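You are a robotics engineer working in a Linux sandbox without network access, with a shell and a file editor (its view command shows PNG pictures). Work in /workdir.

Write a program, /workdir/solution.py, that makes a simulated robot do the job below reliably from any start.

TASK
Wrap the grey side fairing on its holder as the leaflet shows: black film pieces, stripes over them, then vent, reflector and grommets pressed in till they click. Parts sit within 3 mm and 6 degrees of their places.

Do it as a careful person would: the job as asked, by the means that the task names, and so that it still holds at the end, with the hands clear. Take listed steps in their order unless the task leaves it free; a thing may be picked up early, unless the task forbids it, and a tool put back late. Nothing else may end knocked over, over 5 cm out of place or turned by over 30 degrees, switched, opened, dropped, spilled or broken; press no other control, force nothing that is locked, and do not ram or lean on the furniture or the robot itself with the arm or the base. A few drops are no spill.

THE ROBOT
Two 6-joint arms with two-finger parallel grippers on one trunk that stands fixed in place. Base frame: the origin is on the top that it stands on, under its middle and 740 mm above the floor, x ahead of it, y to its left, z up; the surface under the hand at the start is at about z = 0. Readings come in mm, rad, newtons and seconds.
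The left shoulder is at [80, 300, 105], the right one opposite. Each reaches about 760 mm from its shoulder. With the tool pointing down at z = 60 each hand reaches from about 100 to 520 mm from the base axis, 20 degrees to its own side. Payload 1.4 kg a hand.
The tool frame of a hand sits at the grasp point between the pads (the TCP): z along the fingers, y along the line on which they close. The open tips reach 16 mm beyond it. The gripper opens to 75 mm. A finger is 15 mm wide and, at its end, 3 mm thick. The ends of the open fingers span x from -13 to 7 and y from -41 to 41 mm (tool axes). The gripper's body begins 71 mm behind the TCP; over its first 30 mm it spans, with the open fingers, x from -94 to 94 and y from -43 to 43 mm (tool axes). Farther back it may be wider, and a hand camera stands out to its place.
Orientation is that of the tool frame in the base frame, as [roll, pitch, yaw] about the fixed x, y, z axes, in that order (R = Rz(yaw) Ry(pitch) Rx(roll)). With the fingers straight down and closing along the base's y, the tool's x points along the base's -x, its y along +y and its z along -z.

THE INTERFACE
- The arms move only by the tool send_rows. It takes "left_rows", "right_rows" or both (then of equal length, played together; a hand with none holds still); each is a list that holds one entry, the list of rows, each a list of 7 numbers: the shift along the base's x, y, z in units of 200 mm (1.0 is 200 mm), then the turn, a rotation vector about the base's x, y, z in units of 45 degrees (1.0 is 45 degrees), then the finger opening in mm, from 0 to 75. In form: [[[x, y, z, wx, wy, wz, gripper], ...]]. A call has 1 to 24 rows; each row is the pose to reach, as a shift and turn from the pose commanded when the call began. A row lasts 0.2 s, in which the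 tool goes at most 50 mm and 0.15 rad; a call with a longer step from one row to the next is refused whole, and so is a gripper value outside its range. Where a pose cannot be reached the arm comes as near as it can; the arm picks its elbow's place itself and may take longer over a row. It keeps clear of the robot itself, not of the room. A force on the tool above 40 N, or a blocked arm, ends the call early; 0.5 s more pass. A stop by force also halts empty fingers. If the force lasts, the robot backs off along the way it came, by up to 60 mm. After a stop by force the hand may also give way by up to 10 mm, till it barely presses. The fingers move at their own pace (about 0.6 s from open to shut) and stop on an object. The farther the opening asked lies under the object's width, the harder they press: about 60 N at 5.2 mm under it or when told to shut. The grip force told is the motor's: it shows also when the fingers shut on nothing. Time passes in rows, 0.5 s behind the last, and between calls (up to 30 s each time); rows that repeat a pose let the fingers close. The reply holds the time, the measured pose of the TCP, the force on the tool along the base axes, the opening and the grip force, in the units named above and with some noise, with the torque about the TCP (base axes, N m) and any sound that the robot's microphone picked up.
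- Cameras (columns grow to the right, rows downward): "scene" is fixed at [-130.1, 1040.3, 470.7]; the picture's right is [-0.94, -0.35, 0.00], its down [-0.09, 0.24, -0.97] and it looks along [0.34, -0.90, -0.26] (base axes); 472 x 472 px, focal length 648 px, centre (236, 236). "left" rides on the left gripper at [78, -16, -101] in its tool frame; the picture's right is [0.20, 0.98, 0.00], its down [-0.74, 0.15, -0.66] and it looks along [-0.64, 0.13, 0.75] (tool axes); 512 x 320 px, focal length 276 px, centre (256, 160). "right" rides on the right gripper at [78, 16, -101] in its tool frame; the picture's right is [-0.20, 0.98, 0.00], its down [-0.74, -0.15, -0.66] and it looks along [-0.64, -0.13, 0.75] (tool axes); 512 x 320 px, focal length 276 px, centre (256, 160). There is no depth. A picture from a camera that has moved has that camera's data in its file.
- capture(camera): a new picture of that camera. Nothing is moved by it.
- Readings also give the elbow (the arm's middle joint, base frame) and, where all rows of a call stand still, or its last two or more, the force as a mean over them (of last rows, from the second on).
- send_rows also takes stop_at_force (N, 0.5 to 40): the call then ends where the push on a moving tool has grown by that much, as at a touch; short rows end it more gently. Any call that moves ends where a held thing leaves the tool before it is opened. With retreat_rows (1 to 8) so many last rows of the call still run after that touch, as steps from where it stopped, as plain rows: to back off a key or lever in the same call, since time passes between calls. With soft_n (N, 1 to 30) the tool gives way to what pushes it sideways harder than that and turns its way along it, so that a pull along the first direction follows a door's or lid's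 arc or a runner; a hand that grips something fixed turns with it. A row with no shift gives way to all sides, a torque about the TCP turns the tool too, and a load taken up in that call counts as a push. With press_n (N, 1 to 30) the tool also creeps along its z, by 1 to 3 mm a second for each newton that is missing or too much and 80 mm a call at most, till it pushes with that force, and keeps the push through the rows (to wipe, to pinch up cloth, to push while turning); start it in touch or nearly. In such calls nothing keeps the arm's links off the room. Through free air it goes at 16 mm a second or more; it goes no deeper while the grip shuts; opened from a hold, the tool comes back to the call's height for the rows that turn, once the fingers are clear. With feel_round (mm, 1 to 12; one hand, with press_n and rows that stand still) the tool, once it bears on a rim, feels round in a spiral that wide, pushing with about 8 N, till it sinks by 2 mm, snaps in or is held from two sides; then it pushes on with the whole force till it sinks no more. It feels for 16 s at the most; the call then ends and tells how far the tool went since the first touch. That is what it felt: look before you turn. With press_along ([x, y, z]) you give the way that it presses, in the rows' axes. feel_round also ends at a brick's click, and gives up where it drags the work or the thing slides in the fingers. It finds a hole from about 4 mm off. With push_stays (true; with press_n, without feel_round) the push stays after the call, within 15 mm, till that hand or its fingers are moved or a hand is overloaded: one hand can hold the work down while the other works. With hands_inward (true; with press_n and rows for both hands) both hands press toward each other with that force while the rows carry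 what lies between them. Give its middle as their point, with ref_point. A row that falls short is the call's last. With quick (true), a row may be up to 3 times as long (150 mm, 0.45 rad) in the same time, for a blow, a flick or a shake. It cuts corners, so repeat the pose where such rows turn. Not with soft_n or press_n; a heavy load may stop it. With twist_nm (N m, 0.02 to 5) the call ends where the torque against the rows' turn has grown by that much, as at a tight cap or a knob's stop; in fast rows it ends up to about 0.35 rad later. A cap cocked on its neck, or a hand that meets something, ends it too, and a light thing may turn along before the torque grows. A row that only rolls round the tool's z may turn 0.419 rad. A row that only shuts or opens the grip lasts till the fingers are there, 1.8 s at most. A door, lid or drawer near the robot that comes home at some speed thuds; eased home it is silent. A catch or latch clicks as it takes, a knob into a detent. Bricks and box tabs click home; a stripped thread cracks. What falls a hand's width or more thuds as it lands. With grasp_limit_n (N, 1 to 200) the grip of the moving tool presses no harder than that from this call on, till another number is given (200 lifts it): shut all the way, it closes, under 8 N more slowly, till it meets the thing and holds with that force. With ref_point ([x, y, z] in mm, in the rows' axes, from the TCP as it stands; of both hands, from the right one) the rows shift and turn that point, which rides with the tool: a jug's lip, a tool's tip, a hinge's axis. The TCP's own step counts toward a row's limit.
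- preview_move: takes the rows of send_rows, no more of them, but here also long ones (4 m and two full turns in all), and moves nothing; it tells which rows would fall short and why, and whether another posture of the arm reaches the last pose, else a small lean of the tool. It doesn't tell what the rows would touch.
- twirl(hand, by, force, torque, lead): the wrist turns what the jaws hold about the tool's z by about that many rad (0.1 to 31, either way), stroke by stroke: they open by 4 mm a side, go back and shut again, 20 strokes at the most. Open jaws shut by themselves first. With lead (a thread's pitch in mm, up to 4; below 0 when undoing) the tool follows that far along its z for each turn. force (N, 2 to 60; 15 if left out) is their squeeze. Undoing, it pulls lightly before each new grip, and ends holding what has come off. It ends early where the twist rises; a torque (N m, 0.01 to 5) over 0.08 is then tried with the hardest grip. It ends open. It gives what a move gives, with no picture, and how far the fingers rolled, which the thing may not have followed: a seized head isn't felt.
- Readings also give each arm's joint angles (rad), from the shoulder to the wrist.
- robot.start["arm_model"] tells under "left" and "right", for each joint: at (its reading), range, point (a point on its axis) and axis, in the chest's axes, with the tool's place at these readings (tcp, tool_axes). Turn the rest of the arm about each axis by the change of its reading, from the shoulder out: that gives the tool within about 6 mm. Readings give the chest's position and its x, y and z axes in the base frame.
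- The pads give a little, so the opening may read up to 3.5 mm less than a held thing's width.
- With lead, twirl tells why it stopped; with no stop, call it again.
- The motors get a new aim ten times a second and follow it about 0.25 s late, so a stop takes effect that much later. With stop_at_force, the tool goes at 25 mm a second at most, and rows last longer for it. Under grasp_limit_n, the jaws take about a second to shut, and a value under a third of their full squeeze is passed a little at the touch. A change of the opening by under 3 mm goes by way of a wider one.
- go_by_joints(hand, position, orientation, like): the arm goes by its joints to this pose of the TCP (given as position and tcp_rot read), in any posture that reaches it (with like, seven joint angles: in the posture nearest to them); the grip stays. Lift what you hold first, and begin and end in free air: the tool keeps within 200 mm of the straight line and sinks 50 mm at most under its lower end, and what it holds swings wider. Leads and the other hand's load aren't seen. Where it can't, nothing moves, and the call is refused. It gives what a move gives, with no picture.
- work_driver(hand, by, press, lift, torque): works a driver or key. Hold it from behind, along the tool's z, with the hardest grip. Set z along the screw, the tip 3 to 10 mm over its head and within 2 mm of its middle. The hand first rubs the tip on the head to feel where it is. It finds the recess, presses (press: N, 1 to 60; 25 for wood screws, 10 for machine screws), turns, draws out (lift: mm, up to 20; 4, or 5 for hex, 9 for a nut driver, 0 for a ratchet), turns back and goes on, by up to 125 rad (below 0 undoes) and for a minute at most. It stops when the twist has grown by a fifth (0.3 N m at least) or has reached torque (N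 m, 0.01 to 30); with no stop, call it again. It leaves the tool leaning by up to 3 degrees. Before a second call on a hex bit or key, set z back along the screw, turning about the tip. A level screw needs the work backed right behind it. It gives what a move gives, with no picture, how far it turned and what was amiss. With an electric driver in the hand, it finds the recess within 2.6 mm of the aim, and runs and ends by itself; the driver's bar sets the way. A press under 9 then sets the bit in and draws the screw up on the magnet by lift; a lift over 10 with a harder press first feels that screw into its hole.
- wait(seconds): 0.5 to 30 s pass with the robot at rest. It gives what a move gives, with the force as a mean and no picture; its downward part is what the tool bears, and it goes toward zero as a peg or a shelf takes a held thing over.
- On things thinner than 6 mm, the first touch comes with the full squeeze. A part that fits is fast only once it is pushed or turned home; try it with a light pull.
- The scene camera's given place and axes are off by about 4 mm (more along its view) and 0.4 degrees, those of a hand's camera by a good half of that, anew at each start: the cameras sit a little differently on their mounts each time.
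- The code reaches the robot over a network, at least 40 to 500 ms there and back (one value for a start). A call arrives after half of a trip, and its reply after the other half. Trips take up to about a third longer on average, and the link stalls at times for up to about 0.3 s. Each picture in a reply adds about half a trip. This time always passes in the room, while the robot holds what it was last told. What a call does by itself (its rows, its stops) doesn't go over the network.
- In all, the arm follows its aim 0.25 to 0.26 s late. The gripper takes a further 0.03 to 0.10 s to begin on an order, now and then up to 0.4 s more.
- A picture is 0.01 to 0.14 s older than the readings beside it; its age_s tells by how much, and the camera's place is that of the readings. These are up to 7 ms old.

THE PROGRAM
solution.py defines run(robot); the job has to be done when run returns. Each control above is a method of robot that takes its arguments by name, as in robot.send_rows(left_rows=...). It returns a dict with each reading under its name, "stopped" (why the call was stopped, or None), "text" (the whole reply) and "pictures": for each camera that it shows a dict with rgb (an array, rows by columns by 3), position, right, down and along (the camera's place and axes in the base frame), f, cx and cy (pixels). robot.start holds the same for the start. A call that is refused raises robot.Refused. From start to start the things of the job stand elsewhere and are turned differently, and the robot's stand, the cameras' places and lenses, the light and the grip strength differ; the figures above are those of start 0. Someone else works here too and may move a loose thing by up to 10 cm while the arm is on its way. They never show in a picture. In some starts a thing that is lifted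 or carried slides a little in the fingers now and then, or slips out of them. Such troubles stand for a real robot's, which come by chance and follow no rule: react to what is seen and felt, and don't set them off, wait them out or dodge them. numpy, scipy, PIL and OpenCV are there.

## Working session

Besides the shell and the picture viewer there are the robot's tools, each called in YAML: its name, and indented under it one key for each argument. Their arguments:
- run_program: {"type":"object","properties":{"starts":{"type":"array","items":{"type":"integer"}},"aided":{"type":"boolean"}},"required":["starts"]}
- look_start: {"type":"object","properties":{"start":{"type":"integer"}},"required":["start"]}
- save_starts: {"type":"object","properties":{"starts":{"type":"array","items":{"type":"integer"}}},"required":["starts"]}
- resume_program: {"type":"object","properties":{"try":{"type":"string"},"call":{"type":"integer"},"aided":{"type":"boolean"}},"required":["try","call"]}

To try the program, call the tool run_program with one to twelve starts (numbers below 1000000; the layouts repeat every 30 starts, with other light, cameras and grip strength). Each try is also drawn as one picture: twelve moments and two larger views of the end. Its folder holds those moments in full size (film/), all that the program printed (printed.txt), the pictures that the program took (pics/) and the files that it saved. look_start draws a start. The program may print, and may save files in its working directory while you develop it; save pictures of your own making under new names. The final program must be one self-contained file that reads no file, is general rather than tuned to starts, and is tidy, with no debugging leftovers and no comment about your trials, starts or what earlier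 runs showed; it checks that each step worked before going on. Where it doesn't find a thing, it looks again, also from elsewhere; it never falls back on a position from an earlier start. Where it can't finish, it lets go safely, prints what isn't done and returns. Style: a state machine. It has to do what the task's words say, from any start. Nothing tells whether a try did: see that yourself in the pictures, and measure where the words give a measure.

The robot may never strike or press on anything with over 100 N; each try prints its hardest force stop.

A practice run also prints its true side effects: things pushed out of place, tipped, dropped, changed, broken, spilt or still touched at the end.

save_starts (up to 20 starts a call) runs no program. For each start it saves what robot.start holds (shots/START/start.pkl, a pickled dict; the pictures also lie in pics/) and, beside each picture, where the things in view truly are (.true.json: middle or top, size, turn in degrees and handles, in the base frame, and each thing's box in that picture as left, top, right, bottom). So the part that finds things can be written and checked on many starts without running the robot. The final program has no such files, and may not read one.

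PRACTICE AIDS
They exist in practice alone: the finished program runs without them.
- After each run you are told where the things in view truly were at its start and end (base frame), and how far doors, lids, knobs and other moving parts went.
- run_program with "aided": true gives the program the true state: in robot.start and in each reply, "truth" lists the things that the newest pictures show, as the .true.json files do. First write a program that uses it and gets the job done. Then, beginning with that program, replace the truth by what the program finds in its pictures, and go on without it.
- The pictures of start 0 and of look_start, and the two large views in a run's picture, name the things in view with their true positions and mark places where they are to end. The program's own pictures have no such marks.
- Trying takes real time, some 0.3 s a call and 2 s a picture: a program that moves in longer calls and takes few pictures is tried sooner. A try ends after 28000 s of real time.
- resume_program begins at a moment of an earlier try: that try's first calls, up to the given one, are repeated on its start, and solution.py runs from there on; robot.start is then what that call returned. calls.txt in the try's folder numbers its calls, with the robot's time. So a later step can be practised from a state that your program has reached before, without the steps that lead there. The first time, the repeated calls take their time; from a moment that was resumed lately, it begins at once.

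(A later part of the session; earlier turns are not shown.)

run_program:
  starts: [0,3,7,20]

```text
start 0: the program ran to its end; ended at 44 s after 25 calls; force stops 0; side effects: none; picture: runs/015_start0/film.png
truly, at the start (base frame, mm): long black film piece middle [366.0, -440.0, 70.0], turned -175.0 degrees; teal vinyl stripe middle [350.0, -600.0, 70.0], turned -175.0 degrees; tapered black film piece middle [260.0, 109.0, 70.0], turned -12.0 degrees; red vinyl stripe middle [256.0, 271.0, 70.0], turned -12.0 degrees; pointed black film piece middle [242.0, 194.0, 70.0], turned -12.0 degrees; short black film piece middle [321.0, -525.0, 70.0], turned -175.0 degrees; black vent grille middle [477.0, -164.0, 10.0], turned -94.0 degrees; rubber grommet middle [488.0, -302.0, 9.0], turned -144.0 degrees; rubber grommet middle [378.0, -189.0, 9.0], turned 175.0 degrees; liner block middle [305.0, 174.0, 35.0], turned -102.0 degrees; orange felt squeegee middle [95.0, -416.0, 5.0], turned -88.0 degrees; liner block middle [399.0, -511.0, 35.0], turned -85.0 degrees; stepped side panel middle [344.0, -670.0, 64.0], turned -90.0 degrees; stepped side panel middle [344.0, -715.0, 64.0], turned -90.0 degrees; slotted rack middle [335.0, -715.0, 9.0], turned -90.0 degrees; teal header sign middle [335.0, -760.0, 40.0], turned 0.0 degrees
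truly, at the end (base frame, mm): long black film piece middle [366.0, -440.0, 70.0], turned -175.0 degrees; teal vinyl stripe middle [350.0, -600.0, 70.0], turned -175.0 degrees; tapered black film piece middle [260.0, 109.0, 70.0], turned -12.0 degrees; red vinyl stripe middle [256.0, 271.0, 70.0], turned -12.0 degrees; pointed black film piece middle [242.0, 194.0, 70.0], turned -12.0 degrees; short black film piece middle [321.0, -525.0, 70.0], turned -175.0 degrees; black vent grille middle [477.0, -164.0, 10.0], turned -94.0 degrees; orange reflector middle [436.0, -359.0, 10.0], turned -151.0 degrees; rubber grommet middle [488.0, -302.0, 9.0], turned -144.0 degrees; rubber grommet middle [378.0, -189.0, 9.0], turned 175.0 degrees; rubber grommet middle [444.0, 72.0, 9.0], turned 175.0 degrees; liner block middle [399.0, -511.0, 35.0], turned -85.0 degrees; liner block middle [305.0, 174.0, 35.0], turned -102.0 degrees; grey side fairing middle [268.0, -191.0, 27.0], turned -90.0 degrees; fittings board middle [425.0, -180.0, 8.0], turned -90.0 degrees; orange felt squeegee middle [95.0, -416.0, 5.0], turned -88.0 degrees
DEV CRASH

start 3: the program ran to its end; ended at 47 s after 24 calls; force stops 0; side effects: none; picture: runs/015_start3/film.png
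truly, at the start (base frame, mm): long black film piece middle [434.0, -257.0, 70.0], turned 180.0 degrees; teal vinyl stripe middle [402.0, -413.0, 70.0], turned 180.0 degrees; tapered black film piece middle [429.0, 196.0, 70.0], turned 0.0 degrees; red vinyl stripe middle [391.0, 354.0, 70.0], turned 0.0 degrees; pointed black film piece middle [390.0, 277.0, 70.0], turned 0.0 degrees; short black film piece middle [380.0, -337.0, 70.0], turned 180.0 degrees; black vent grille middle [193.0, 224.0, 10.0], turned 10.0 degrees; orange reflector middle [343.0, 241.0, 10.0], turned 175.0 degrees; rubber grommet middle [345.0, 146.0, 9.0], turned 39.0 degrees; rubber grommet middle [547.0, 66.0, 9.0], turned -1.0 degrees; rubber grommet middle [481.0, -183.0, 16.0], turned -51.0 degrees; liner block middle [459.0, 270.0, 35.0], turned -90.0 degrees; liner block middle [459.0, -330.0, 35.0], turned -90.0 degrees; orange felt squeegee middle [237.0, -358.0, 5.0], turned -59.0 degrees; stepped side panel middle [394.0, -520.0, 64.0], turned -90.0 degrees; grey side fairing middle [318.0, -41.0, 27.0], turned -90.0 degrees
truly, at the end (base frame, mm): long black film piece middle [434.0, -257.0, 70.0], turned 180.0 degrees; teal vinyl stripe middle [402.0, -413.0, 70.0], turned 180.0 degrees; tapered black film piece middle [429.0, 196.0, 70.0], turned 0.0 degrees; red vinyl stripe middle [391.0, 354.0, 70.0], turned 0.0 degrees; pointed black film piece middle [390.0, 277.0, 70.0], turned 0.0 degrees; short black film piece middle [380.0, -337.0, 70.0], turned 180.0 degrees; black vent grille middle [193.0, 224.0, 10.0], turned 10.0 degrees; orange reflector middle [343.0, 241.0, 10.0], turned 175.0 degrees; rubber grommet middle [345.0, 146.0, 9.0], turned 39.0 degrees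; rubber grommet middle [547.0, 66.0, 9.0], turned -1.0 degrees; rubber grommet middle [481.0, -183.0, 16.0], turned -51.0 degrees; orange felt squeegee middle [237.0, -358.0, 5.0], turned -59.0 degrees; stepped side panel middle [394.0, -520.0, 64.0], turned -90.0 degrees; liner block middle [459.0, -330.0, 35.0], turned -90.0 degrees; liner block middle [459.0, 270.0, 35.0], turned -90.0 degrees; stepped side panel middle [394.0, -565.0, 64.0], turned -90.0 degrees
DEV CRASH

start 7: the program ran to its end; ended at 54 s after 28 calls; force stops 0; side effects: none; picture: runs/015_start7/film.png
truly, at the start (base frame, mm): long black film piece middle [424.0, -469.0, 70.0], turned -178.0 degrees; teal vinyl stripe middle [399.0, -628.0, 70.0], turned -178.0 degrees; tapered black film piece middle [409.0, 34.0, 70.0], turned -8.0 degrees; red vinyl stripe middle [395.0, 196.0, 70.0], turned -8.0 degrees; pointed black film piece middle [385.0, 118.0, 70.0], turned -8.0 degrees; short black film piece middle [374.0, -552.0, 70.0], turned -178.0 degrees; black vent grille middle [204.0, -28.0, 10.0], turned -113.0 degrees; orange reflector middle [541.0, -348.0, 10.0], turned 128.0 degrees; rubber grommet middle [324.0, -55.0, 9.0], turned -87.0 degrees; rubber grommet middle [236.0, -619.0, 9.0], turned -32.0 degrees; rubber grommet middle [535.0, -220.0, 9.0], turned 40.0 degrees; orange felt squeegee middle [146.0, -462.0, 5.0], turned -124.0 degrees; liner block middle [450.0, 102.0, 35.0], turned -98.0 degrees; cross screwdriver middle [300.0, 478.0, 15.0], turned 0.0 degrees; liner block middle [452.0, -542.0, 35.0], turned -88.0 degrees; stepped side panel middle [394.0, -720.0, 64.0], turned -90.0 degrees
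truly, at the end (base frame, mm): long black film piece middle [424.0, -469.0, 70.0], turned -178.0 degrees; teal vinyl stripe middle [399.0, -628.0, 70.0], turned -178.0 degrees; tapered black film piece middle [409.0, 34.0, 70.0], turned -8.0 degrees; red vinyl stripe middle [395.0, 196.0, 70.0], turned -8.0 degrees; short black film piece middle [374.0, -552.0, 70.0], turned -178.0 degrees; black vent grille middle [204.0, -28.0, 10.0], turned -113.0 degrees; orange reflector middle [541.0, -348.0, 10.0], turned 128.0 degrees; rubber grommet middle [324.0, -55.0, 9.0], turned -87.0 degrees; rubber grommet middle [535.0, -220.0, 9.0], turned 40.0 degrees; grey side fairing middle [318.0, -241.0, 27.0], turned -90.0 degrees; liner block middle [452.0, -542.0, 35.0], turned -88.0 degrees; orange felt squeegee middle [146.0, -462.0, 5.0], turned -124.0 degrees; fittings board middle [475.0, -230.0, 8.0], turned -90.0 degrees; liner block middle [450.0, 102.0, 35.0], turned -98.0 degrees; stepped side panel middle [394.0, -720.0, 64.0], turned -90.0 degrees; side fairing leaflet middle [669.0, -230.0, 133.0], turned -90.0 degrees
DEV CRASH

start 20: the program ran to its end; ended at 45 s after 25 calls; force stops 0; side effects: none; picture: runs/015_start20/film.png
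truly, at the start (base frame, mm): long black film piece middle [393.0, -365.0, 70.0], turned -178.0 degrees; teal vinyl stripe middle [366.0, -524.0, 70.0], turned -178.0 degrees; tapered black film piece middle [393.0, 139.0, 70.0], turned 2.0 degrees; red vinyl stripe middle [351.0, 298.0, 70.0], turned 2.0 degrees; pointed black film piece middle [352.0, 221.0, 70.0], turned 2.0 degrees; short black film piece middle [342.0, -448.0, 70.0], turned -178.0 degrees; black vent grille middle [242.0, 141.0, 10.0], turned -125.0 degrees; rubber grommet middle [237.0, 44.0, 9.0], turned 10.0 degrees; rubber grommet middle [484.0, -80.0, 9.0], turned -161.0 degrees; rubber grommet middle [490.0, -258.0, 9.0], turned -60.0 degrees; liner block middle [422.0, 216.0, 35.0], turned -88.0 degrees; liner block middle [421.0, -438.0, 35.0], turned -88.0 degrees; fittings board middle [425.0, -130.0, 8.0], turned -90.0 degrees; grey side fairing middle [268.0, -141.0, 27.0], turned -90.0 degrees; side fairing leaflet middle [619.0, -130.0, 133.0], turned -90.0 degrees; stepped side panel middle [344.0, -620.0, 64.0], turned -90.0 degrees
truly, at the end (base frame, mm): long black film piece middle [393.0, -365.0, 70.0], turned -178.0 degrees; teal vinyl stripe middle [366.0, -524.0, 70.0], turned -178.0 degrees; tapered black film piece middle [393.0, 139.0, 70.0], turned 2.0 degrees; red vinyl stripe middle [351.0, 298.0, 70.0], turned 2.0 degrees; pointed black film piece middle [352.0, 221.0, 70.0], turned 2.0 degrees; short black film piece middle [342.0, -448.0, 70.0], turned -178.0 degrees; black vent grille middle [242.0, 141.0, 10.0], turned -125.0 degrees; orange reflector middle [465.0, 46.0, 10.0], turned -161.0 degrees; rubber grommet middle [237.0, 44.0, 9.0], turned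 10.0 degrees; rubber grommet middle [484.0, -80.0, 9.0], turned -161.0 degrees; rubber grommet middle [490.0, -258.0, 9.0], turned -60.0 degrees; liner block middle [421.0, -438.0, 35.0], turned -88.0 degrees; orange felt squeegee middle [171.0, -363.0, 5.0], turned -87.0 degrees; liner block middle [422.0, 216.0, 35.0], turned -88.0 degrees; stepped side panel middle [344.0, -620.0, 64.0], turned -90.0 degrees; grey side fairing middle [268.0, -141.0, 27.0], turned -90.0 degrees
DEV CRASH
```

```bash
cd /workdir; cut -c1-220 runs/015_start3/log.txt; for s in 0 7 20; do echo == $s; grep -v "fit fit_" runs/015_start$s/log.txt | cut -c1-250 | tail -12; done
```

```text
[7]    fit fit_fairing 260/298 [-2.75 -4.31  5.96 -0.46 -0.84 -1.8 ]
[9]    fit fit_fairing 206/225 [-2.92  1.92 -1.17 -0.08  0.2  -0.17]
[11]    fit fit_fairing 149/160 [ 0.16 -0.92  2.25  0.02  0.34 -0.17]
[13]    fit fit_fairing 226/257 [-2.48  2.27 -2.34  0.32  0.07  0.29]
[15]    fit fit_fairing 225/264 [ 0.13 -0.66 -0.76 -0.06 -0.05 -0.03]
[17]    fit fit_fairing 171/196 [-0.98  0.2   0.69  0.12 -0.09 -0.18]
[19]    fit fit_fairing 207/241 [-1.16  1.51 -0.42 -0.09  0.02  0.24]
[21]    fit fit_fairing 209/226 [-0.37  0.45  0.42 -0.06  0.16  0.11]
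[23]    fit fit_fairing 219/262 [-0.16  0.72 -0.21 -0.06 -0.06  0.24]
[23]    fit calibrate 1273/1566 [-0.52 -0.92 -1.26  0.   -0.   -0.  ]
[25] Traceback (most recent call last):
  File "solution.py", line 1045, in run
    try: main(_Robot(robot))
         ~~~~^^^^^^^^^^^^^^^
  File "solution.py", line 1063, in run
    c=Cell(robot); c.survey()
                   ~~~~~~~~^^
  File "solution.py", line 1019, in survey
    self.calibrate(arm)
    ~~~~~~~~~~~~~~^^^^^
  File "solution.py", line 977, in calibrate
    self.find_fairing(arm)
    ~~~~~~~~~~~~~~~~~^^^^^
  File "solution.py", line 969, in find_fairing
    raise Trouble('the fairing is not to be seen')
<run_path>.Trouble: the fairing is not to be seen

[25] cpu 1.978193404
== 0
                   ~~~~~~~~^^
  File "solution.py", line 1019, in survey
    self.calibrate(arm)
    ~~~~~~~~~~~~~~^^^^^
  File "solution.py", line 977, in calibrate
    self.find_fairing(arm)
    ~~~~~~~~~~~~~~~~~^^^^^
  File "solution.py", line 969, in find_fairing
    raise Trouble('the fairing is not to be seen')
<run_path>.Trouble: the fairing is not to be seen

[26] cpu 2.3415789339999997
== 7
                   ~~~~~~~~^^
  File "solution.py", line 1019, in survey
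    self.calibrate(arm)
    ~~~~~~~~~~~~~~^^^^^
  File "solution.py", line 977, in calibrate
    self.find_fairing(arm)
    ~~~~~~~~~~~~~~~~~^^^^^
  File "solution.py", line 969, in find_fairing
    raise Trouble('the fairing is not to be seen')
<run_path>.Trouble: the fairing is not to be seen

[29] cpu 2.85061062
== 20
                   ~~~~~~~~^^
  File "solution.py", line 1019, in survey
    self.calibrate(arm)
    ~~~~~~~~~~~~~~^^^^^
  File "solution.py", line 977, in calibrate
    self.find_fairing(arm)
    ~~~~~~~~~~~~~~~~~^^^^^
  File "solution.py", line 969, in find_fairing
    raise Trouble('the fairing is not to be seen')
<run_path>.Trouble: the fairing is not to be seen

[26] cpu 2.36721149
```

```bash
cd /workdir; ls; wc -l src/*.py; cat build.py; cat hook.py; cat x_survey.py
```

```text
__pycache__
ba0.py
ba1.pkl
ba1.py
blk.py
build.py
cal3.py
core.py
fake.py
fg.py
fing.py
fing2.py
gm.py
hook.py
k0.py
kin1.py
lib.py
mont.py
pics
plan.npy
plan.py
runs
shots
shots.py
solution.py
src
start0
tl.py
v
vis.py
x_survey.py
  136 src/a_head.py
   87 src/b_arm.py
  232 src/c_see.py
   75 src/d_things.py
  322 src/e_robot.py
   71 src/f_find.py
  102 src/g_job.py
 1025 total
import glob,sys
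src=''.join(open(f).read() for f in sorted(glob.glob('/workdir/src/*.py'))).rstrip()+'\n'
open('/workdir/core.py','w').write(src)
if len(sys.argv)>1:
    open('/workdir/solution.py','w').write(src if sys.argv[1]=='final' else src+'\n\n'+open('/workdir/hook.py').read()+('\n'+open(sys.argv[2]).read() if len(sys.argv)>2 else ''))
# ---- dev hook (not in the final program)
import pickle as _pk, sys as _sys, time as _time, traceback as _tb
np.set_printoptions(precision=2,suppress=True,linewidth=200)
_REC=[]; _LOG=open('log.txt','w',buffering=1)
def log(*a): print(f'[{len(_REC)}]',*a,file=_LOG)
class _Robot:
    def __init__(s,r): s.r=r; s.start=r.start; s.Refused=r.Refused; _REC.append(('start',{},r.start)); s.n=0
    def __getattr__(s,name):
        def call(**k):
            o=getattr(s.r,name)(**k); _REC.append((name,k,o))
            if name=='capture': s.n+=1
            else:
                extra=[l for l in o['text'].split('\n') if l and not l.startswith(('t:','left_','right_','chest','left joints','right joints'))]
                if extra and name!='preview_move': log('  !',name,[a for a in k if 'rows' in a],' | '.join(extra)[:300])
            return o
        return call
def dev(main):
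    def run(robot):
        t=_time.process_time()
        try: main(_Robot(robot))
        except Exception: log(_tb.format_exc()); print('DEV CRASH')
        finally: log('cpu',_time.process_time()-t); _pk.dump(_REC,open('rec.pkl','wb'))
    return run
def watch(owner,name,say):
    f=getattr(owner,name) if not isinstance(owner,dict) else owner[name]
    def g(*a,**k):
        r=f(*a,**k); say(r,*a,**k); return r
    if isinstance(owner,dict): owner[name]=g
    else: setattr(owner,name,g)
def _st(T): return step_of(T)*[1,1,1,57.3,57.3,57.3]
_fit0=Fit.__init__
def _fit(s,views,e,pose,spread,reaches):
    _fit0(s,views,e,pose,spread,reaches); log('   fit',_sys._getframe(1).f_code.co_name,f'{s.found}/{s.seen}',_st(inv(pose)@s.pose))
Fit.__init__=_fit
@dev
def run(robot):
    c=Cell(robot); c.survey()
    for h,a in c.arms.items():
        log(h,'errors',np.degrees(a.errors[:12]),a.errors[12:15],np.degrees(a.errors[15:18]),np.degrees(a.errors[21:]),'mount',place(a.mount)-place(a.told_mount),'block',_st(c.blocks[h]))
    log('fairing',_st(c.fairing))
    for h,a in c.arms.items():
        for t,d in (((-20,-40,0),(0.5,0.3,-.8)),((-20,40,0),(0.5,-.3,-.8))):
            v=a.look_at(place(c.blocks[h])+t+70*Z,240,vec(*d))
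            if v: fit_block(v,c.blocks[h],c.films_on(h))
        c.park(a)
```

```bash
cd /workdir; cat src/a_head.py src/b_arm.py
```

```text
"""Wraps the grey side fairing: four black films, two stripes, then vent, reflector and grommets.

The job is a state machine (class Job, at the end). Everything is found with the hand cameras by
fitting shape models to edges in the pictures; the fits to the fairing also calibrate the arms.
Lengths are in mm, angles in rad, poses are 4 x 4 matrices in the base frame. A tool pose has
its origin between the fingertips.
"""
import itertools

import cv2
import numpy as np
from scipy.spatial.transform import Rotation

# ---------------------------------------------------------------------------------- geometry

X, Y, Z = np.eye(3)
deg = np.radians


def vec(*values):
    return np.array(values, float)


def norm(v):
    return np.linalg.norm(v, axis=-1)


def unit(v):
    return v / np.maximum(norm(v), 1e-9)[..., None]


def shift(p):
    p = np.asarray(p, float)
    pose = np.tile(np.eye(4), p.shape[:-1] + (1, 1))
    pose[..., :3, 3] = p
    return pose


def turn(axis, angle=1.0):
    """Pose(s) turned by angle about axis; without an angle, axis is a rotation vector."""
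    w = np.asarray(angle, float)[..., None] * axis
    pose = shift(np.zeros(w.shape))
    pose[..., :3, :3] = Rotation.from_rotvec(w.reshape(-1, 3)).as_matrix().reshape(w.shape + (3,))
    return pose


def frame(origin, x, z):
    """Pose(s) with this z axis and an x axis as near to x as can be."""
    origin, x, z = np.broadcast_arrays(origin, x, unit(z))
    y = unit(np.cross(z, x))
    pose = shift(origin)
    pose[..., :3, :3] = np.stack([np.cross(y, z), y, z], -1)
    return pose


def place(pose):
    return pose[..., :3, 3]


def rotvec(pose):
    r = pose[..., :3, :3]
    return Rotation.from_matrix(r.reshape(-1, 3, 3)).as_rotvec().reshape(r.shape[:-1])


def inv(pose):
    return np.linalg.inv(pose)


def apply(pose, points):
    """Points, given in the frame of the pose(s), in the frame outside it."""
    moved = points @ np.swapaxes(pose[..., :3, :3], -1, -2)
    return moved + (place(pose) if np.ndim(points) == 1 else place(pose)[..., None, :])


def nudge(step):
    """The small pose with this shift and rotation vector."""
    return shift(step[..., :3]) @ turn(step[..., 3:])


def step_of(pose):
    return np.concatenate([place(pose), rotvec(pose)], -1)


def spaced(a, b, spacing, least=1):
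    """Evenly spaced fractions of the way from a to b, without the start."""
    count = max(least, int(np.ceil(norm(np.subtract(b, a)) / spacing)))
    return np.arange(1, count + 1) / count


def between(a, b, fractions):
    """Poses on the straight way from pose a to pose b."""
    poses = turn(rotvec(b @ inv(a)), fractions) @ a
    poses[..., :3, 3] = place(a) + np.asarray(fractions)[..., None] * (place(b) - place(a))
    return poses


def grid(*axes):
    """All combinations of the values, as one flat array for each axis."""
    return [a.ravel() for a in np.meshgrid(*axes, indexing='ij')]


def corners(low, high):
    return np.array(list(itertools.product(*zip(low, high))), float)


def sides(polygon):
    return zip(polygon, np.roll(polygon, -1, 0))


class Solid:
    """A convex body, given by its planes (outward normal, offset)."""

    def __init__(self, planes):
        self.planes = np.asarray(planes, float)

    @classmethod
    def box(cls, low, high):
        return cls(np.c_[np.vstack([np.eye(3), -np.eye(3)]), np.r_[high, np.negative(low)]])

    def at(self, pose):
        normals = self.planes[:, :3] @ pose[:3, :3].T
        return Solid(np.c_[normals, self.planes[:, 3] + normals @ place(pose)])

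    def distance(self, points):
        return (points @ self.planes[:, :3].T - self.planes[:, 3]).max(-1)

    def hides(self, points, eye, slack=0.4):
        """Which points lie behind the body, seen from eye."""
        out = points @ self.planes[:, :3].T - self.planes[:, 3] + slack
        rate = (eye - points) @ self.planes[:, :3].T
        cross = -out / np.where(abs(rate) < 1e-9, 1e-9, rate)
        enter = np.where(rate < 0, cross, 0).max(-1)
        leave = np.where(rate >= 0, cross, 1).min(-1)
        return np.maximum(enter, 0) < np.minimum(leave, 1)


# --------------------------------------------------------------------------- shape of an arm

SIDE = {'left': 1, 'right': -1}
JOINT_AXES = (Z, Y, Y, Y, X, Z)
JOINT_LOW = vec(-2.58, -1.535, 0.40, -1.535, -1.535, -2.059)
JOINT_HIGH = vec(2.58, 2.059, 3.054, 1.535, 1.535, 2.059)
LINKS = np.array([(20, 0, 0), (0, 0, 264.03), (-60.03, 0, 245), (0, 0, 74.04), (0, 0, 0)], float)
WRIST_TO_TIP = vec(44, 0, 182.28)
TIP_TO_TCP = shift([0, 0, -16])
LINK_MASSES = ((1, 1.4, (0, 0, 132)), (2, 1.0, (-30, 0, 122)), (3, 0.45, (0, 0, 37)),
               (4, 0.4, (0, 0, 0)), (5, 0.7, (15, 0, 70)))
# Balls (link, x, y, z, radius) that cover the arm behind the gripper.
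ARM_BALLS = np.array([(1, 0, 0, 90, 48), (1, 0, 0, 150, 48), (1, 0, 0, 210, 52), (2, -15, 0, 0, 68),
                      (2, -60, 0, 50, 52), (2, -60, 0, 105, 44), (2, -60, 0, 155, 42),
                      (2, -60, 0, 200, 42), (3, 0, 0, 0, 50), (3, -62, 0, 66, 54),
                      (5, 0, 0, -5, 40), (5, 0, 0, 28, 38), (5, 0, 0, 60, 38)], float)
# Cuts through a finger of the shut gripper: z, then from where to where it reaches in x and in y.
FINGER = np.array([(0, -6, 5.6, 0.2, 3.1), (-21.3, -24, 5.7, 0.4, 5.4), (-51, -51, 6.3, 2.4, 16.7),
                   (-61, -66, 6, 2, 25), (-68, -90, 6, 0, 28), (-82, -93, 6, 0, 28)])
GRIPPER_BODY = ((-93, -44, -102), (5, 44, -80))


def shoulder(hand):
    return vec(60, 300 * SIDE[hand], 105)


def link_poses(hand, q):
    """Poses of the six links and, last, of the tool, for joint angles q[..., 6]."""
    poses = [shift(shoulder(hand)) @ turn(Z, q[..., 0])]
    for joint in range(1, 6):
        poses.append(poses[-1] @ shift(LINKS[joint - 1]) @ turn(JOINT_AXES[joint], q[..., joint]))
    return poses + [poses[-1] @ shift(WRIST_TO_TIP)]


def joints_for(hand, tool):
    """Joint angles that put the tool at the pose(s); out of reach, the elbow is past its limit."""
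    wrist = apply(tool, -WRIST_TO_TIP) - shoulder(hand)
    swing = np.arctan2(wrist[..., 1], wrist[..., 0])
    m = turn(Z, -swing) @ tool
    pitch = (np.arctan2(m[..., 0, 2], m[..., 2, 2]) + 1) % (2 * np.pi) - 1
    out = norm(wrist[..., :2]) - LINKS[0, 0] - LINKS[3, 2] * np.sin(pitch)
    up = wrist[..., 2] - LINKS[3, 2] * np.cos(pitch)
    upper, fore = norm(LINKS[1:3])
    bend = np.arccos(np.clip((out ** 2 + up ** 2 - upper ** 2 - fore ** 2) / (2 * upper * fore), -1, 1))
    lift = np.arctan2(out, up) - np.arctan2(fore * np.sin(bend), upper + fore * np.cos(bend))
    elbow = bend - np.arctan2(LINKS[2, 0], LINKS[2, 2])
    return np.stack([swing, lift, elbow, pitch - lift - elbow, np.arcsin(np.clip(-m[..., 1, 2], -1, 1)),
                     np.arctan2(m[..., 1, 0], m[..., 1, 1])], -1)


def joint_room(q):
    return np.minimum(q - JOINT_LOW, JOINT_HIGH - q).min(-1)


def gravity_torques(hand, q):
    poses = link_poses(hand, q)
    torques = np.zeros(q.shape)
    for link, mass, centre in LINK_MASSES:
        centre = apply(poses[link], vec(*centre))
        for joint in range(1, link + 1):
            moment = np.cross(centre - place(poses[joint]), -9.81e-3 * mass * Z)
            torques[..., joint] += (moment * (poses[joint][..., :3, :3] @ JOINT_AXES[joint])).sum(-1)
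    return torques


def finger_pieces(opening):
    """Convex pieces (their corners, tool frame) of both fingers, from the tips back."""
    pieces = []
    for sign in (1, -1):
        rings = [[(x, sign * (opening / 2 + y), z) for x in (x0, x1) for y in (y0, y1)]
                 for z, x0, x1, y0, y1 in FINGER]
        pieces += [np.array(a + b) for a, b in zip(rings, rings[1:])]
    return pieces


def gripper_balls(hand, opening):
    """Balls (x, y, z, radius; tool frame) on the gripper, with more room the farther from the tips."""
    balls = []
    for z in (0, -4, -9, -16, -25, -36, -48, -60, -68, -80):
        x0, x1, y0, y1 = (np.interp(-z, -FINGER[:, 0], column) for column in FINGER.T[1:])
        for x in np.linspace(x0, x1, 2 + int((x1 - x0) / 24)):
            balls += [(x, sign * (opening / 2 + y), z, -0.07 * z) for sign in (1, -1) for y in (y0, y1)]
    balls += [(x, y, -92, 16) for x in (-86, -57, -29, 0) for y in (-36, 0, 36)]
    side = SIDE[hand]
    return np.array(balls + [(81, -16 * side, -122, 24), (45, -12 * side, -126, 14), (10, -6 * side, -128, 14)])
```

```bash
cd /workdir; cat src/c_see.py src/d_things.py
```

```text
# ---------------------------------------------------------------------------------- pictures

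WIDTH, HEIGHT = 512, 320
WOOD = vec(1.22, 1.04, 0.74)
# What marks an edge: weights on the rise, from inside to outside, of brightness, warmth and redness.
DARK = [(3.3, 0, 0)] * 2
BRIGHT = [(-3.3, 0, 0)] * 2
CREASE = [(9, 0, 0), (-9, 0, 0)]
GREY = [(0, 3.5, 0)] * 2
WOODEN = [(0, -3.5, 0)] * 2
FINGER_EDGE = [(3.3, 0, 0), (0, 3.5, 0)]
RED = [(0, 0, -1.5)] * 2
TEAL = [(0, 0, 1.8)] * 2
ORANGE = [(0, -1.2, 0)] * 2


def sample(image, pixels):
    """The image at pixels[n, ..., 2]."""
    flat = (pixels.reshape(len(pixels), -1, 2) - 0.5).astype(np.float32)
    values = cv2.remap(image, flat[..., 0], flat[..., 1], cv2.INTER_LINEAR, borderMode=cv2.BORDER_REPLICATE)
    return values.reshape(pixels.shape[:-1] + image.shape[2:])


def fill(image, polygon, value=1):
    points = np.round((np.clip(polygon, -4000, 4000) - 0.5) * 8).astype(np.int32)
    cv2.fillConvexPoly(image, cv2.convexHull(points), value, cv2.LINE_8, 3)


def wood_colour(rgb):
    """Colour of the bench in this picture, or None if too little of it shows."""
    pixels = cv2.blur(rgb, (3, 3))[::3, ::3].reshape(-1, 3) + 3.0
    warm, red = np.log(pixels[:, 0] / pixels[:, 2]), np.log(pixels[:, 0] / pixels[:, 1])
    wood = (warm > 0.34) & (warm < 0.75) & (red > 0.08) & (red < 0.36) & (pixels[:, 1] > 30)
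    return np.median(pixels[wood], 0) if wood.mean() > 0.05 else None


class View:
    """A picture as brightness (the bench is 1), warmth and redness, with its camera's pose."""

    def __init__(self, rgb, wood, focal, camera):
        r, g, b = cv2.split((rgb * (WOOD / wood)).astype(np.float32))
        self.layers = np.dstack([(r + g + b) / 3, cv2.GaussianBlur(r - b, (0, 0), 0.6),
                                 cv2.GaussianBlur(r - g, (0, 0), 0.6)])
        self.focal, self.camera = focal, camera
        self.covered = np.zeros((HEIGHT, WIDTH), np.uint8)

    @property
    def eye(self):
        return place(self.camera)

    def depth(self, points):
        return (points - self.eye) @ self.camera[:3, 2]

    def project(self, points):
        p = (points - self.eye) @ self.camera[:3, :3]
        return p[..., :2] / np.maximum(p[..., 2:], 1) * self.focal + (WIDTH / 2, HEIGHT / 2)

    def ray(self, pixels):
        flat = (pixels - vec(WIDTH / 2, HEIGHT / 2)) / self.focal
        return unit(flat @ self.camera[:3, :2].T + self.camera[:3, 2])

    def on_level(self, pixels, z):
        ray = self.ray(pixels)
        return self.eye + ray * (z - self.eye[2]) / np.minimum(ray[..., 2:], -1e-3)

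    def shows(self, points, border=3):
        """Which points are in the picture and not behind the robot."""
        pixels = self.project(points)
        inside = ((pixels > border) & (pixels < (WIDTH - border, HEIGHT - border))).all(-1)
        column, row = np.moveaxis(np.where(inside[..., None], pixels, 0).astype(int), -1, 0)
        return inside & (self.depth(points) > 20) & (self.covered[row, column] == 0)

    def cover(self, pieces, grow):
        mask = np.zeros_like(self.covered)
        for piece in pieces:
            if self.depth(piece).max() > 10:
                fill(mask, self.project(piece))
        self.covered |= cv2.dilate(mask, np.ones((2 * grow + 1,) * 2, np.uint8))

    def colours(self, pixels=None):
        """Brightness, and warmth and redness relative to it, at the pixels or in the whole picture."""
        smooth = cv2.GaussianBlur(self.layers, (0, 0), 0.8)
        light, warm, red = np.moveaxis(smooth if pixels is None else sample(smooth, pixels), -1, 0)
        return light, warm / (light + 0.1), red / (light + 0.1)


class Edges:
    """Points on a model's edges, each with its direction, the way out and the kind of its contrast."""

    def __init__(self, points, along, outward, kinds):
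        self.points, self.along, self.outward = points, along, outward
        self.kinds = np.broadcast_to(kinds, (len(points), 2, 3))

    def __getitem__(self, chosen):
        return Edges(self.points[chosen], self.along[chosen], self.outward[chosen], self.kinds[chosen])

    def __len__(self):
        return len(self.points)

    @classmethod
    def join(cls, several):
        return cls(*(np.concatenate([getattr(e, name) for e in several])
                     for name in ('points', 'along', 'outward', 'kinds')))

    @classmethod
    def line(cls, a, b, kind, spacing, up=Z):
        """The edge from a to b of a face that lies on its left."""
        t = spaced(a, b, spacing, 2)[:-1, None]
        along = np.tile(unit(b - a), (len(t), 1))
        return cls(a + t * (b - a), along, unit(np.cross(along, up)), kind)

    @classmethod
    def polygon(cls, points, kind, spacing, up=Z):
        return cls.join([cls.line(a, b, kind, spacing, up) for a, b in sides(points)])

    @classmethod
    def circle(cls, centre, radius, kind, count=12):
        outward = apply(turn(Z, np.arange(count) * 2 * np.pi / count), X)
        return cls(centre + radius * outward, np.cross(Z, outward), outward, kind)

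    @classmethod
    def outline(cls, pieces, kinds, view, pose, spacing=2.5):
        """The silhouette of convex pieces at that pose, a point every few pixels."""
        flat = [view.project(apply(pose, piece)) for piece in pieces]
        hulls = [cv2.convexHull(u.astype(np.float32), returnPoints=False)[:, 0] for u in flat]
        eye = apply(inv(pose), view.eye)
        found = []
        for piece, u, hull, kind in zip(pieces, flat, hulls, kinds):
            following = np.roll(hull, -1)
            ends = np.r_[0, np.cumsum(norm(u[following] - u[hull]))]
            at = np.arange(spacing / 2, min(ends[-1], 3000), spacing)
            k = np.searchsorted(ends, at) - 1
            a, b = piece[hull[k]], piece[following[k]]
            points = a + ((at - ends[k]) / np.diff(ends)[k])[:, None] * (b - a)
            found.append(cls(points, unit(b - a), unit(np.cross(b - a, points - eye)), kind))
        edges = cls.join(found)
        pixel = np.median(norm(edges.points - eye)) / view.focal
        probe = view.project(apply(pose, edges.points + 1.5 * pixel * edges.outward))
        free = np.ones(len(edges), bool)
        for u, hull in zip(flat, hulls):
            a, side = u[hull], u[np.roll(hull, -1)] - u[hull]
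            off = probe[:, None] - a
            free &= (side[:, 0] * off[..., 1] - side[:, 1] * off[..., 0]).min(1) < 0
        return edges[free]

    def at(self, pose):
        r = pose[:3, :3].T
        return Edges(apply(pose, self.points), self.along @ r, self.outward @ r, self.kinds)

    def facing(self, eye):
        return (unit(eye - self.points) * self.outward).sum(-1)


def search_edges(view, edges, reach):
    """Looks across each edge for its contrast: the edge's normal in the picture, how many pixels
    out the contrast lies, and whether it was found."""
    pixels = view.project(edges.points)
    along = unit(view.project(edges.points + 0.5 * edges.along) - pixels)
    normal = along[:, ::-1] * (1, -1)
    normal *= np.sign(((view.project(edges.points + 0.5 * edges.outward) - pixels) * normal).sum(1))[:, None]
    offsets = np.arange(-reach - 1.5, reach + 1.6, 0.5)
    spots = pixels[:, None] + offsets[:, None] * normal[:, None]
    profile = sample(view.layers, spots[:, :, None] + vec(-1, 0, 1)[:, None] * along[:, None, None]).mean(2)
    rise, offsets = profile[:, 4:] - profile[:, :-4], offsets[2:-2]
    score = np.einsum('nsc,nkc->nsk', rise, edges.kinds).max(-1)
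    contrast = score / (0.5 * (profile[:, 4:, 0] + profile[:, :-4, 0]) + 0.15)
    peak = (score[:, 1:-1] >= score[:, :-2]) & (score[:, 1:-1] >= score[:, 2:])
    liking = np.minimum(contrast, 1.2 + 0.2 * contrast) * np.exp(-0.5 * (offsets / reach) ** 2)
    best = np.argmax(liking[:, 1:-1] * peak, 1) + 1
    rows = np.arange(len(best))
    before, here, after = (score[rows, best + k] for k in (-1, 0, 1))
    fine = 0.25 * (before - after) / np.minimum(before - 2 * here + after, -1e-6)
    return normal, offsets[best] + np.clip(fine, -0.5, 0.5), peak[rows, best - 1] & (contrast[rows, best] > 0.35)


class Fit:
    """Fits a model's pose to the edges in some views.

    edges_in(view, pose) gives the edges, in the model's frame, that the view should show. spread is
    how far the pose may stray from the first guess (shift and turn, model axes), and reaches are
    the search widths in pixels, one for each round.
    """

    def __init__(self, views, edges_in, pose, spread, reaches):
        guess, prior = pose, np.diag(1 / np.square(spread))
        self.pose, self.seen, self.found, self.info = pose, 0, 0, np.zeros((6, 6))
        for reach in reaches:
            rows = [self._measure(view, edges_in(view, self.pose), reach) for view in views]
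            slopes, misses, found = (np.concatenate(column) for column in zip(*rows))
            strayed, step = step_of(inv(guess) @ self.pose), np.zeros(6)
            for scale in (reach / 2, reach / 3, reach / 5, reach / 5):
                weights = found / (1 + ((misses - slopes @ step) / scale) ** 2) / max(0.6, reach / 3) ** 2
                self.info = (slopes.T * weights) @ slopes
                step = np.linalg.solve(self.info + prior, slopes.T @ (weights * misses) - prior @ strayed)
            self.pose = self.pose @ nudge(step)
            self.seen, self.found = len(found), int((found & (abs(misses - slopes @ step) < 1)).sum())
        self.share = self.found / max(self.seen, 1)

    def _measure(self, view, edges, reach):
        edges = edges[view.shows(apply(self.pose, edges.points))]
        if not len(edges):
            return np.zeros((0, 6)), np.zeros(0), np.zeros(0, bool)
        placed = edges.at(self.pose)
        normal, misses, found = search_edges(view, placed, reach)
        pixels = view.project(placed.points)
        slope = np.stack([((view.project(placed.points + 0.1 * axis) - pixels) * normal).sum(1) / 0.1
                          for axis in self.pose[:3, :3].T], 1)
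        return np.c_[slope, np.cross(edges.points, slope)], misses, found


def match_plan(view, z, low, high, evidence, pattern, headings, cell=4.0):
    """Finds a pattern on the level z within an area: its best pose and how well it matches.

    evidence(light, warm, red) rates the picture's colours; pattern holds (polygon, weight) pairs,
    each drawn over the ones before it.
    """
    x, y = np.meshgrid(np.arange(low[0], high[0], cell), np.arange(low[1], high[1], cell))
    points = np.dstack([x, y, np.full(x.shape, z)])
    plan = (evidence(*view.colours(view.project(points))) * view.shows(points)).astype(np.float32)
    half = int(max(norm(polygon[:, :2]).max() for polygon, _ in pattern) / cell) + 1
    best = (None, -np.inf)
    for heading in headings:
        kernel = np.zeros((2 * half + 1,) * 2, np.float32)
        for polygon, weight in pattern:
            fill(kernel, apply(turn(Z, heading), polygon)[:, :2] / cell + half + 0.5, weight)
        score = cv2.filter2D(plan, -1, kernel / abs(kernel).sum(), borderType=cv2.BORDER_CONSTANT)
        spot = np.unravel_index(score.argmax(), score.shape)
        if score[spot] > best[1]:
            best = shift(points[spot] * (1, 1, 0)) @ turn(Z, heading), score[spot]
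    return best


# ---------------------------------------------------------------------- shapes of the things

# The fairing's frame: x from nose to tail, y away from the robot, z up from the bench.
TOP = np.array([(-58.6, -13.9, 42), (43.2, -13.9, 42), (43.2, 19.8, 42), (-58.6, 19.8, 42)])
RIM = np.array([(-136.2, 9.4, 25.0), (-95.9, -38.0, 33.8), (-86.4, -49.3, 30.0), (39.6, -57.1, 27.3),
                (74.8, -39.0, 33.5), (105.5, -23.2, 25.2), (95.2, 42.8, 28.0), (77.1, 45.2, 32.9),
                (-40.5, 61.1, 27.2), (-85.9, 36.5, 36.0)])
FOOT = RIM[[0, 2, 3, 5, 6, 8]] * (1, 1, 0) + (0, 0, 13)
FACETS = {'near': np.vstack([TOP[0], RIM[1:5], TOP[1]]), 'tail': np.vstack([TOP[1], RIM[4:8], TOP[2]]),
          'far': np.vstack([TOP[2], RIM[7:], TOP[3]]), 'nose': np.vstack([TOP[3], RIM[9], RIM[:2], TOP[0]])}
SLOT = np.array([(-50.4, -3.2, 42), (7.5, -7.2, 42), (7.5, 12.7, 42), (-50.4, 8.7, 42)])
REFLECTOR_HOLE = vec(27.35, 2.77, 42)
LUG_HOLES = np.array([(29.4, 68.3, 24.1), (122.05, 10.5, 24.1), (-52.4, -68.0, 24.1)])
TRAY = np.array([(-1, -1, 0), (1, -1, 0), (1, 1, 0), (-1, 1, 0)]) * (148, 94, 0) + (0, 0, 20)


def plane_through(polygon):
    normal = unit(np.cross(polygon, np.roll(polygon, -1, 0)).sum(0))
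    return np.r_[normal, normal @ polygon.mean(0)]


def wall(a, b):
    normal = unit(np.cross(b - a, Z))
    return np.r_[normal, normal @ a]


def inset(polygon, margin):
    walls = np.array([wall(a, b) for a, b in sides(polygon)])
    return np.array([np.r_[np.linalg.solve([u[:2], v[:2]], [u[3] - margin, v[3] - margin]), 0]
                     for u, v in zip(np.roll(walls, 1, 0), walls)])


FAIRING = Solid([plane_through(face) for face in (TOP, *FACETS.values())] + [wall(a, b) for a, b in sides(FOOT)])


class Film:
    """A film piece. Its frame lies in its middle, with x pointing away from the tab.

    target is its place on the fairing, on_liner its place on its hand's liner block.
    """

    def __init__(self, name, hand, facet, on_liner, kind=DARK, stripe=None):
        self.name, self.hand, self.facet, self.kind = name, hand, facet, kind
        plane = plane_through(FACETS[facet])
        self.target = frame(FACETS[facet].mean(0), SIDE[hand] * X, plane[:3])
        if stripe is None:
            outline = inset(apply(inv(self.target), FACETS[facet]) * (1, 1, 0), 1.5)
            middle = (outline.min(0) + outline.max(0)) / 2
            self.outline, self.target = outline - middle, self.target @ shift(middle)
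        else:
            x, y, length, slant = stripe
            self.target[:3, 3] = x, y, (plane[3] - plane[:2] @ (x, y)) / plane[2]
            self.outline = np.array([(u * (length - abs(slant)) / 2 + v * slant / 2, 6 * v, 0)
                                     for u, v in ((-1, -1), (1, -1), (1, 1), (-1, 1))])
        self.length = np.ptp(self.outline[:, 0])
        self.on_liner = shift([*on_liner, 70.5])

    def span(self, x):
        """From where to where in y the film reaches at x."""
        ys = [a[1] + (b[1] - a[1]) * (x - a[0]) / (b[0] - a[0]) for a, b in sides(self.outline)
              if (a[0] - x) * (b[0] - x) < 0]
        return min(ys), max(ys)


FILMS = [Film('long film', 'right', 'near', (-25, 73)),
         Film('tapered film', 'left', 'far', (-30, -74)),
         Film('pointed film', 'left', 'nose', (-69, 7)),
         Film('short film', 'right', 'tail', (-79, -7)),
         Film('red stripe', 'left', 'far', (-68, 84), RED, (-5.1, 33.0, 80, -10)),
         Film('teal stripe', 'right', 'near', (-57, -83), TEAL, (-10.6, -27.15, 102, 10))]

# A liner block's frame: x from the edge with the tabs to the back, z up from the bench.
LINER = np.array([(-1, -1, 0), (1, -1, 0), (1, 1, 0), (-1, 1, 0)]) * (82, 103, 0) + (0, 0, 70)
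```

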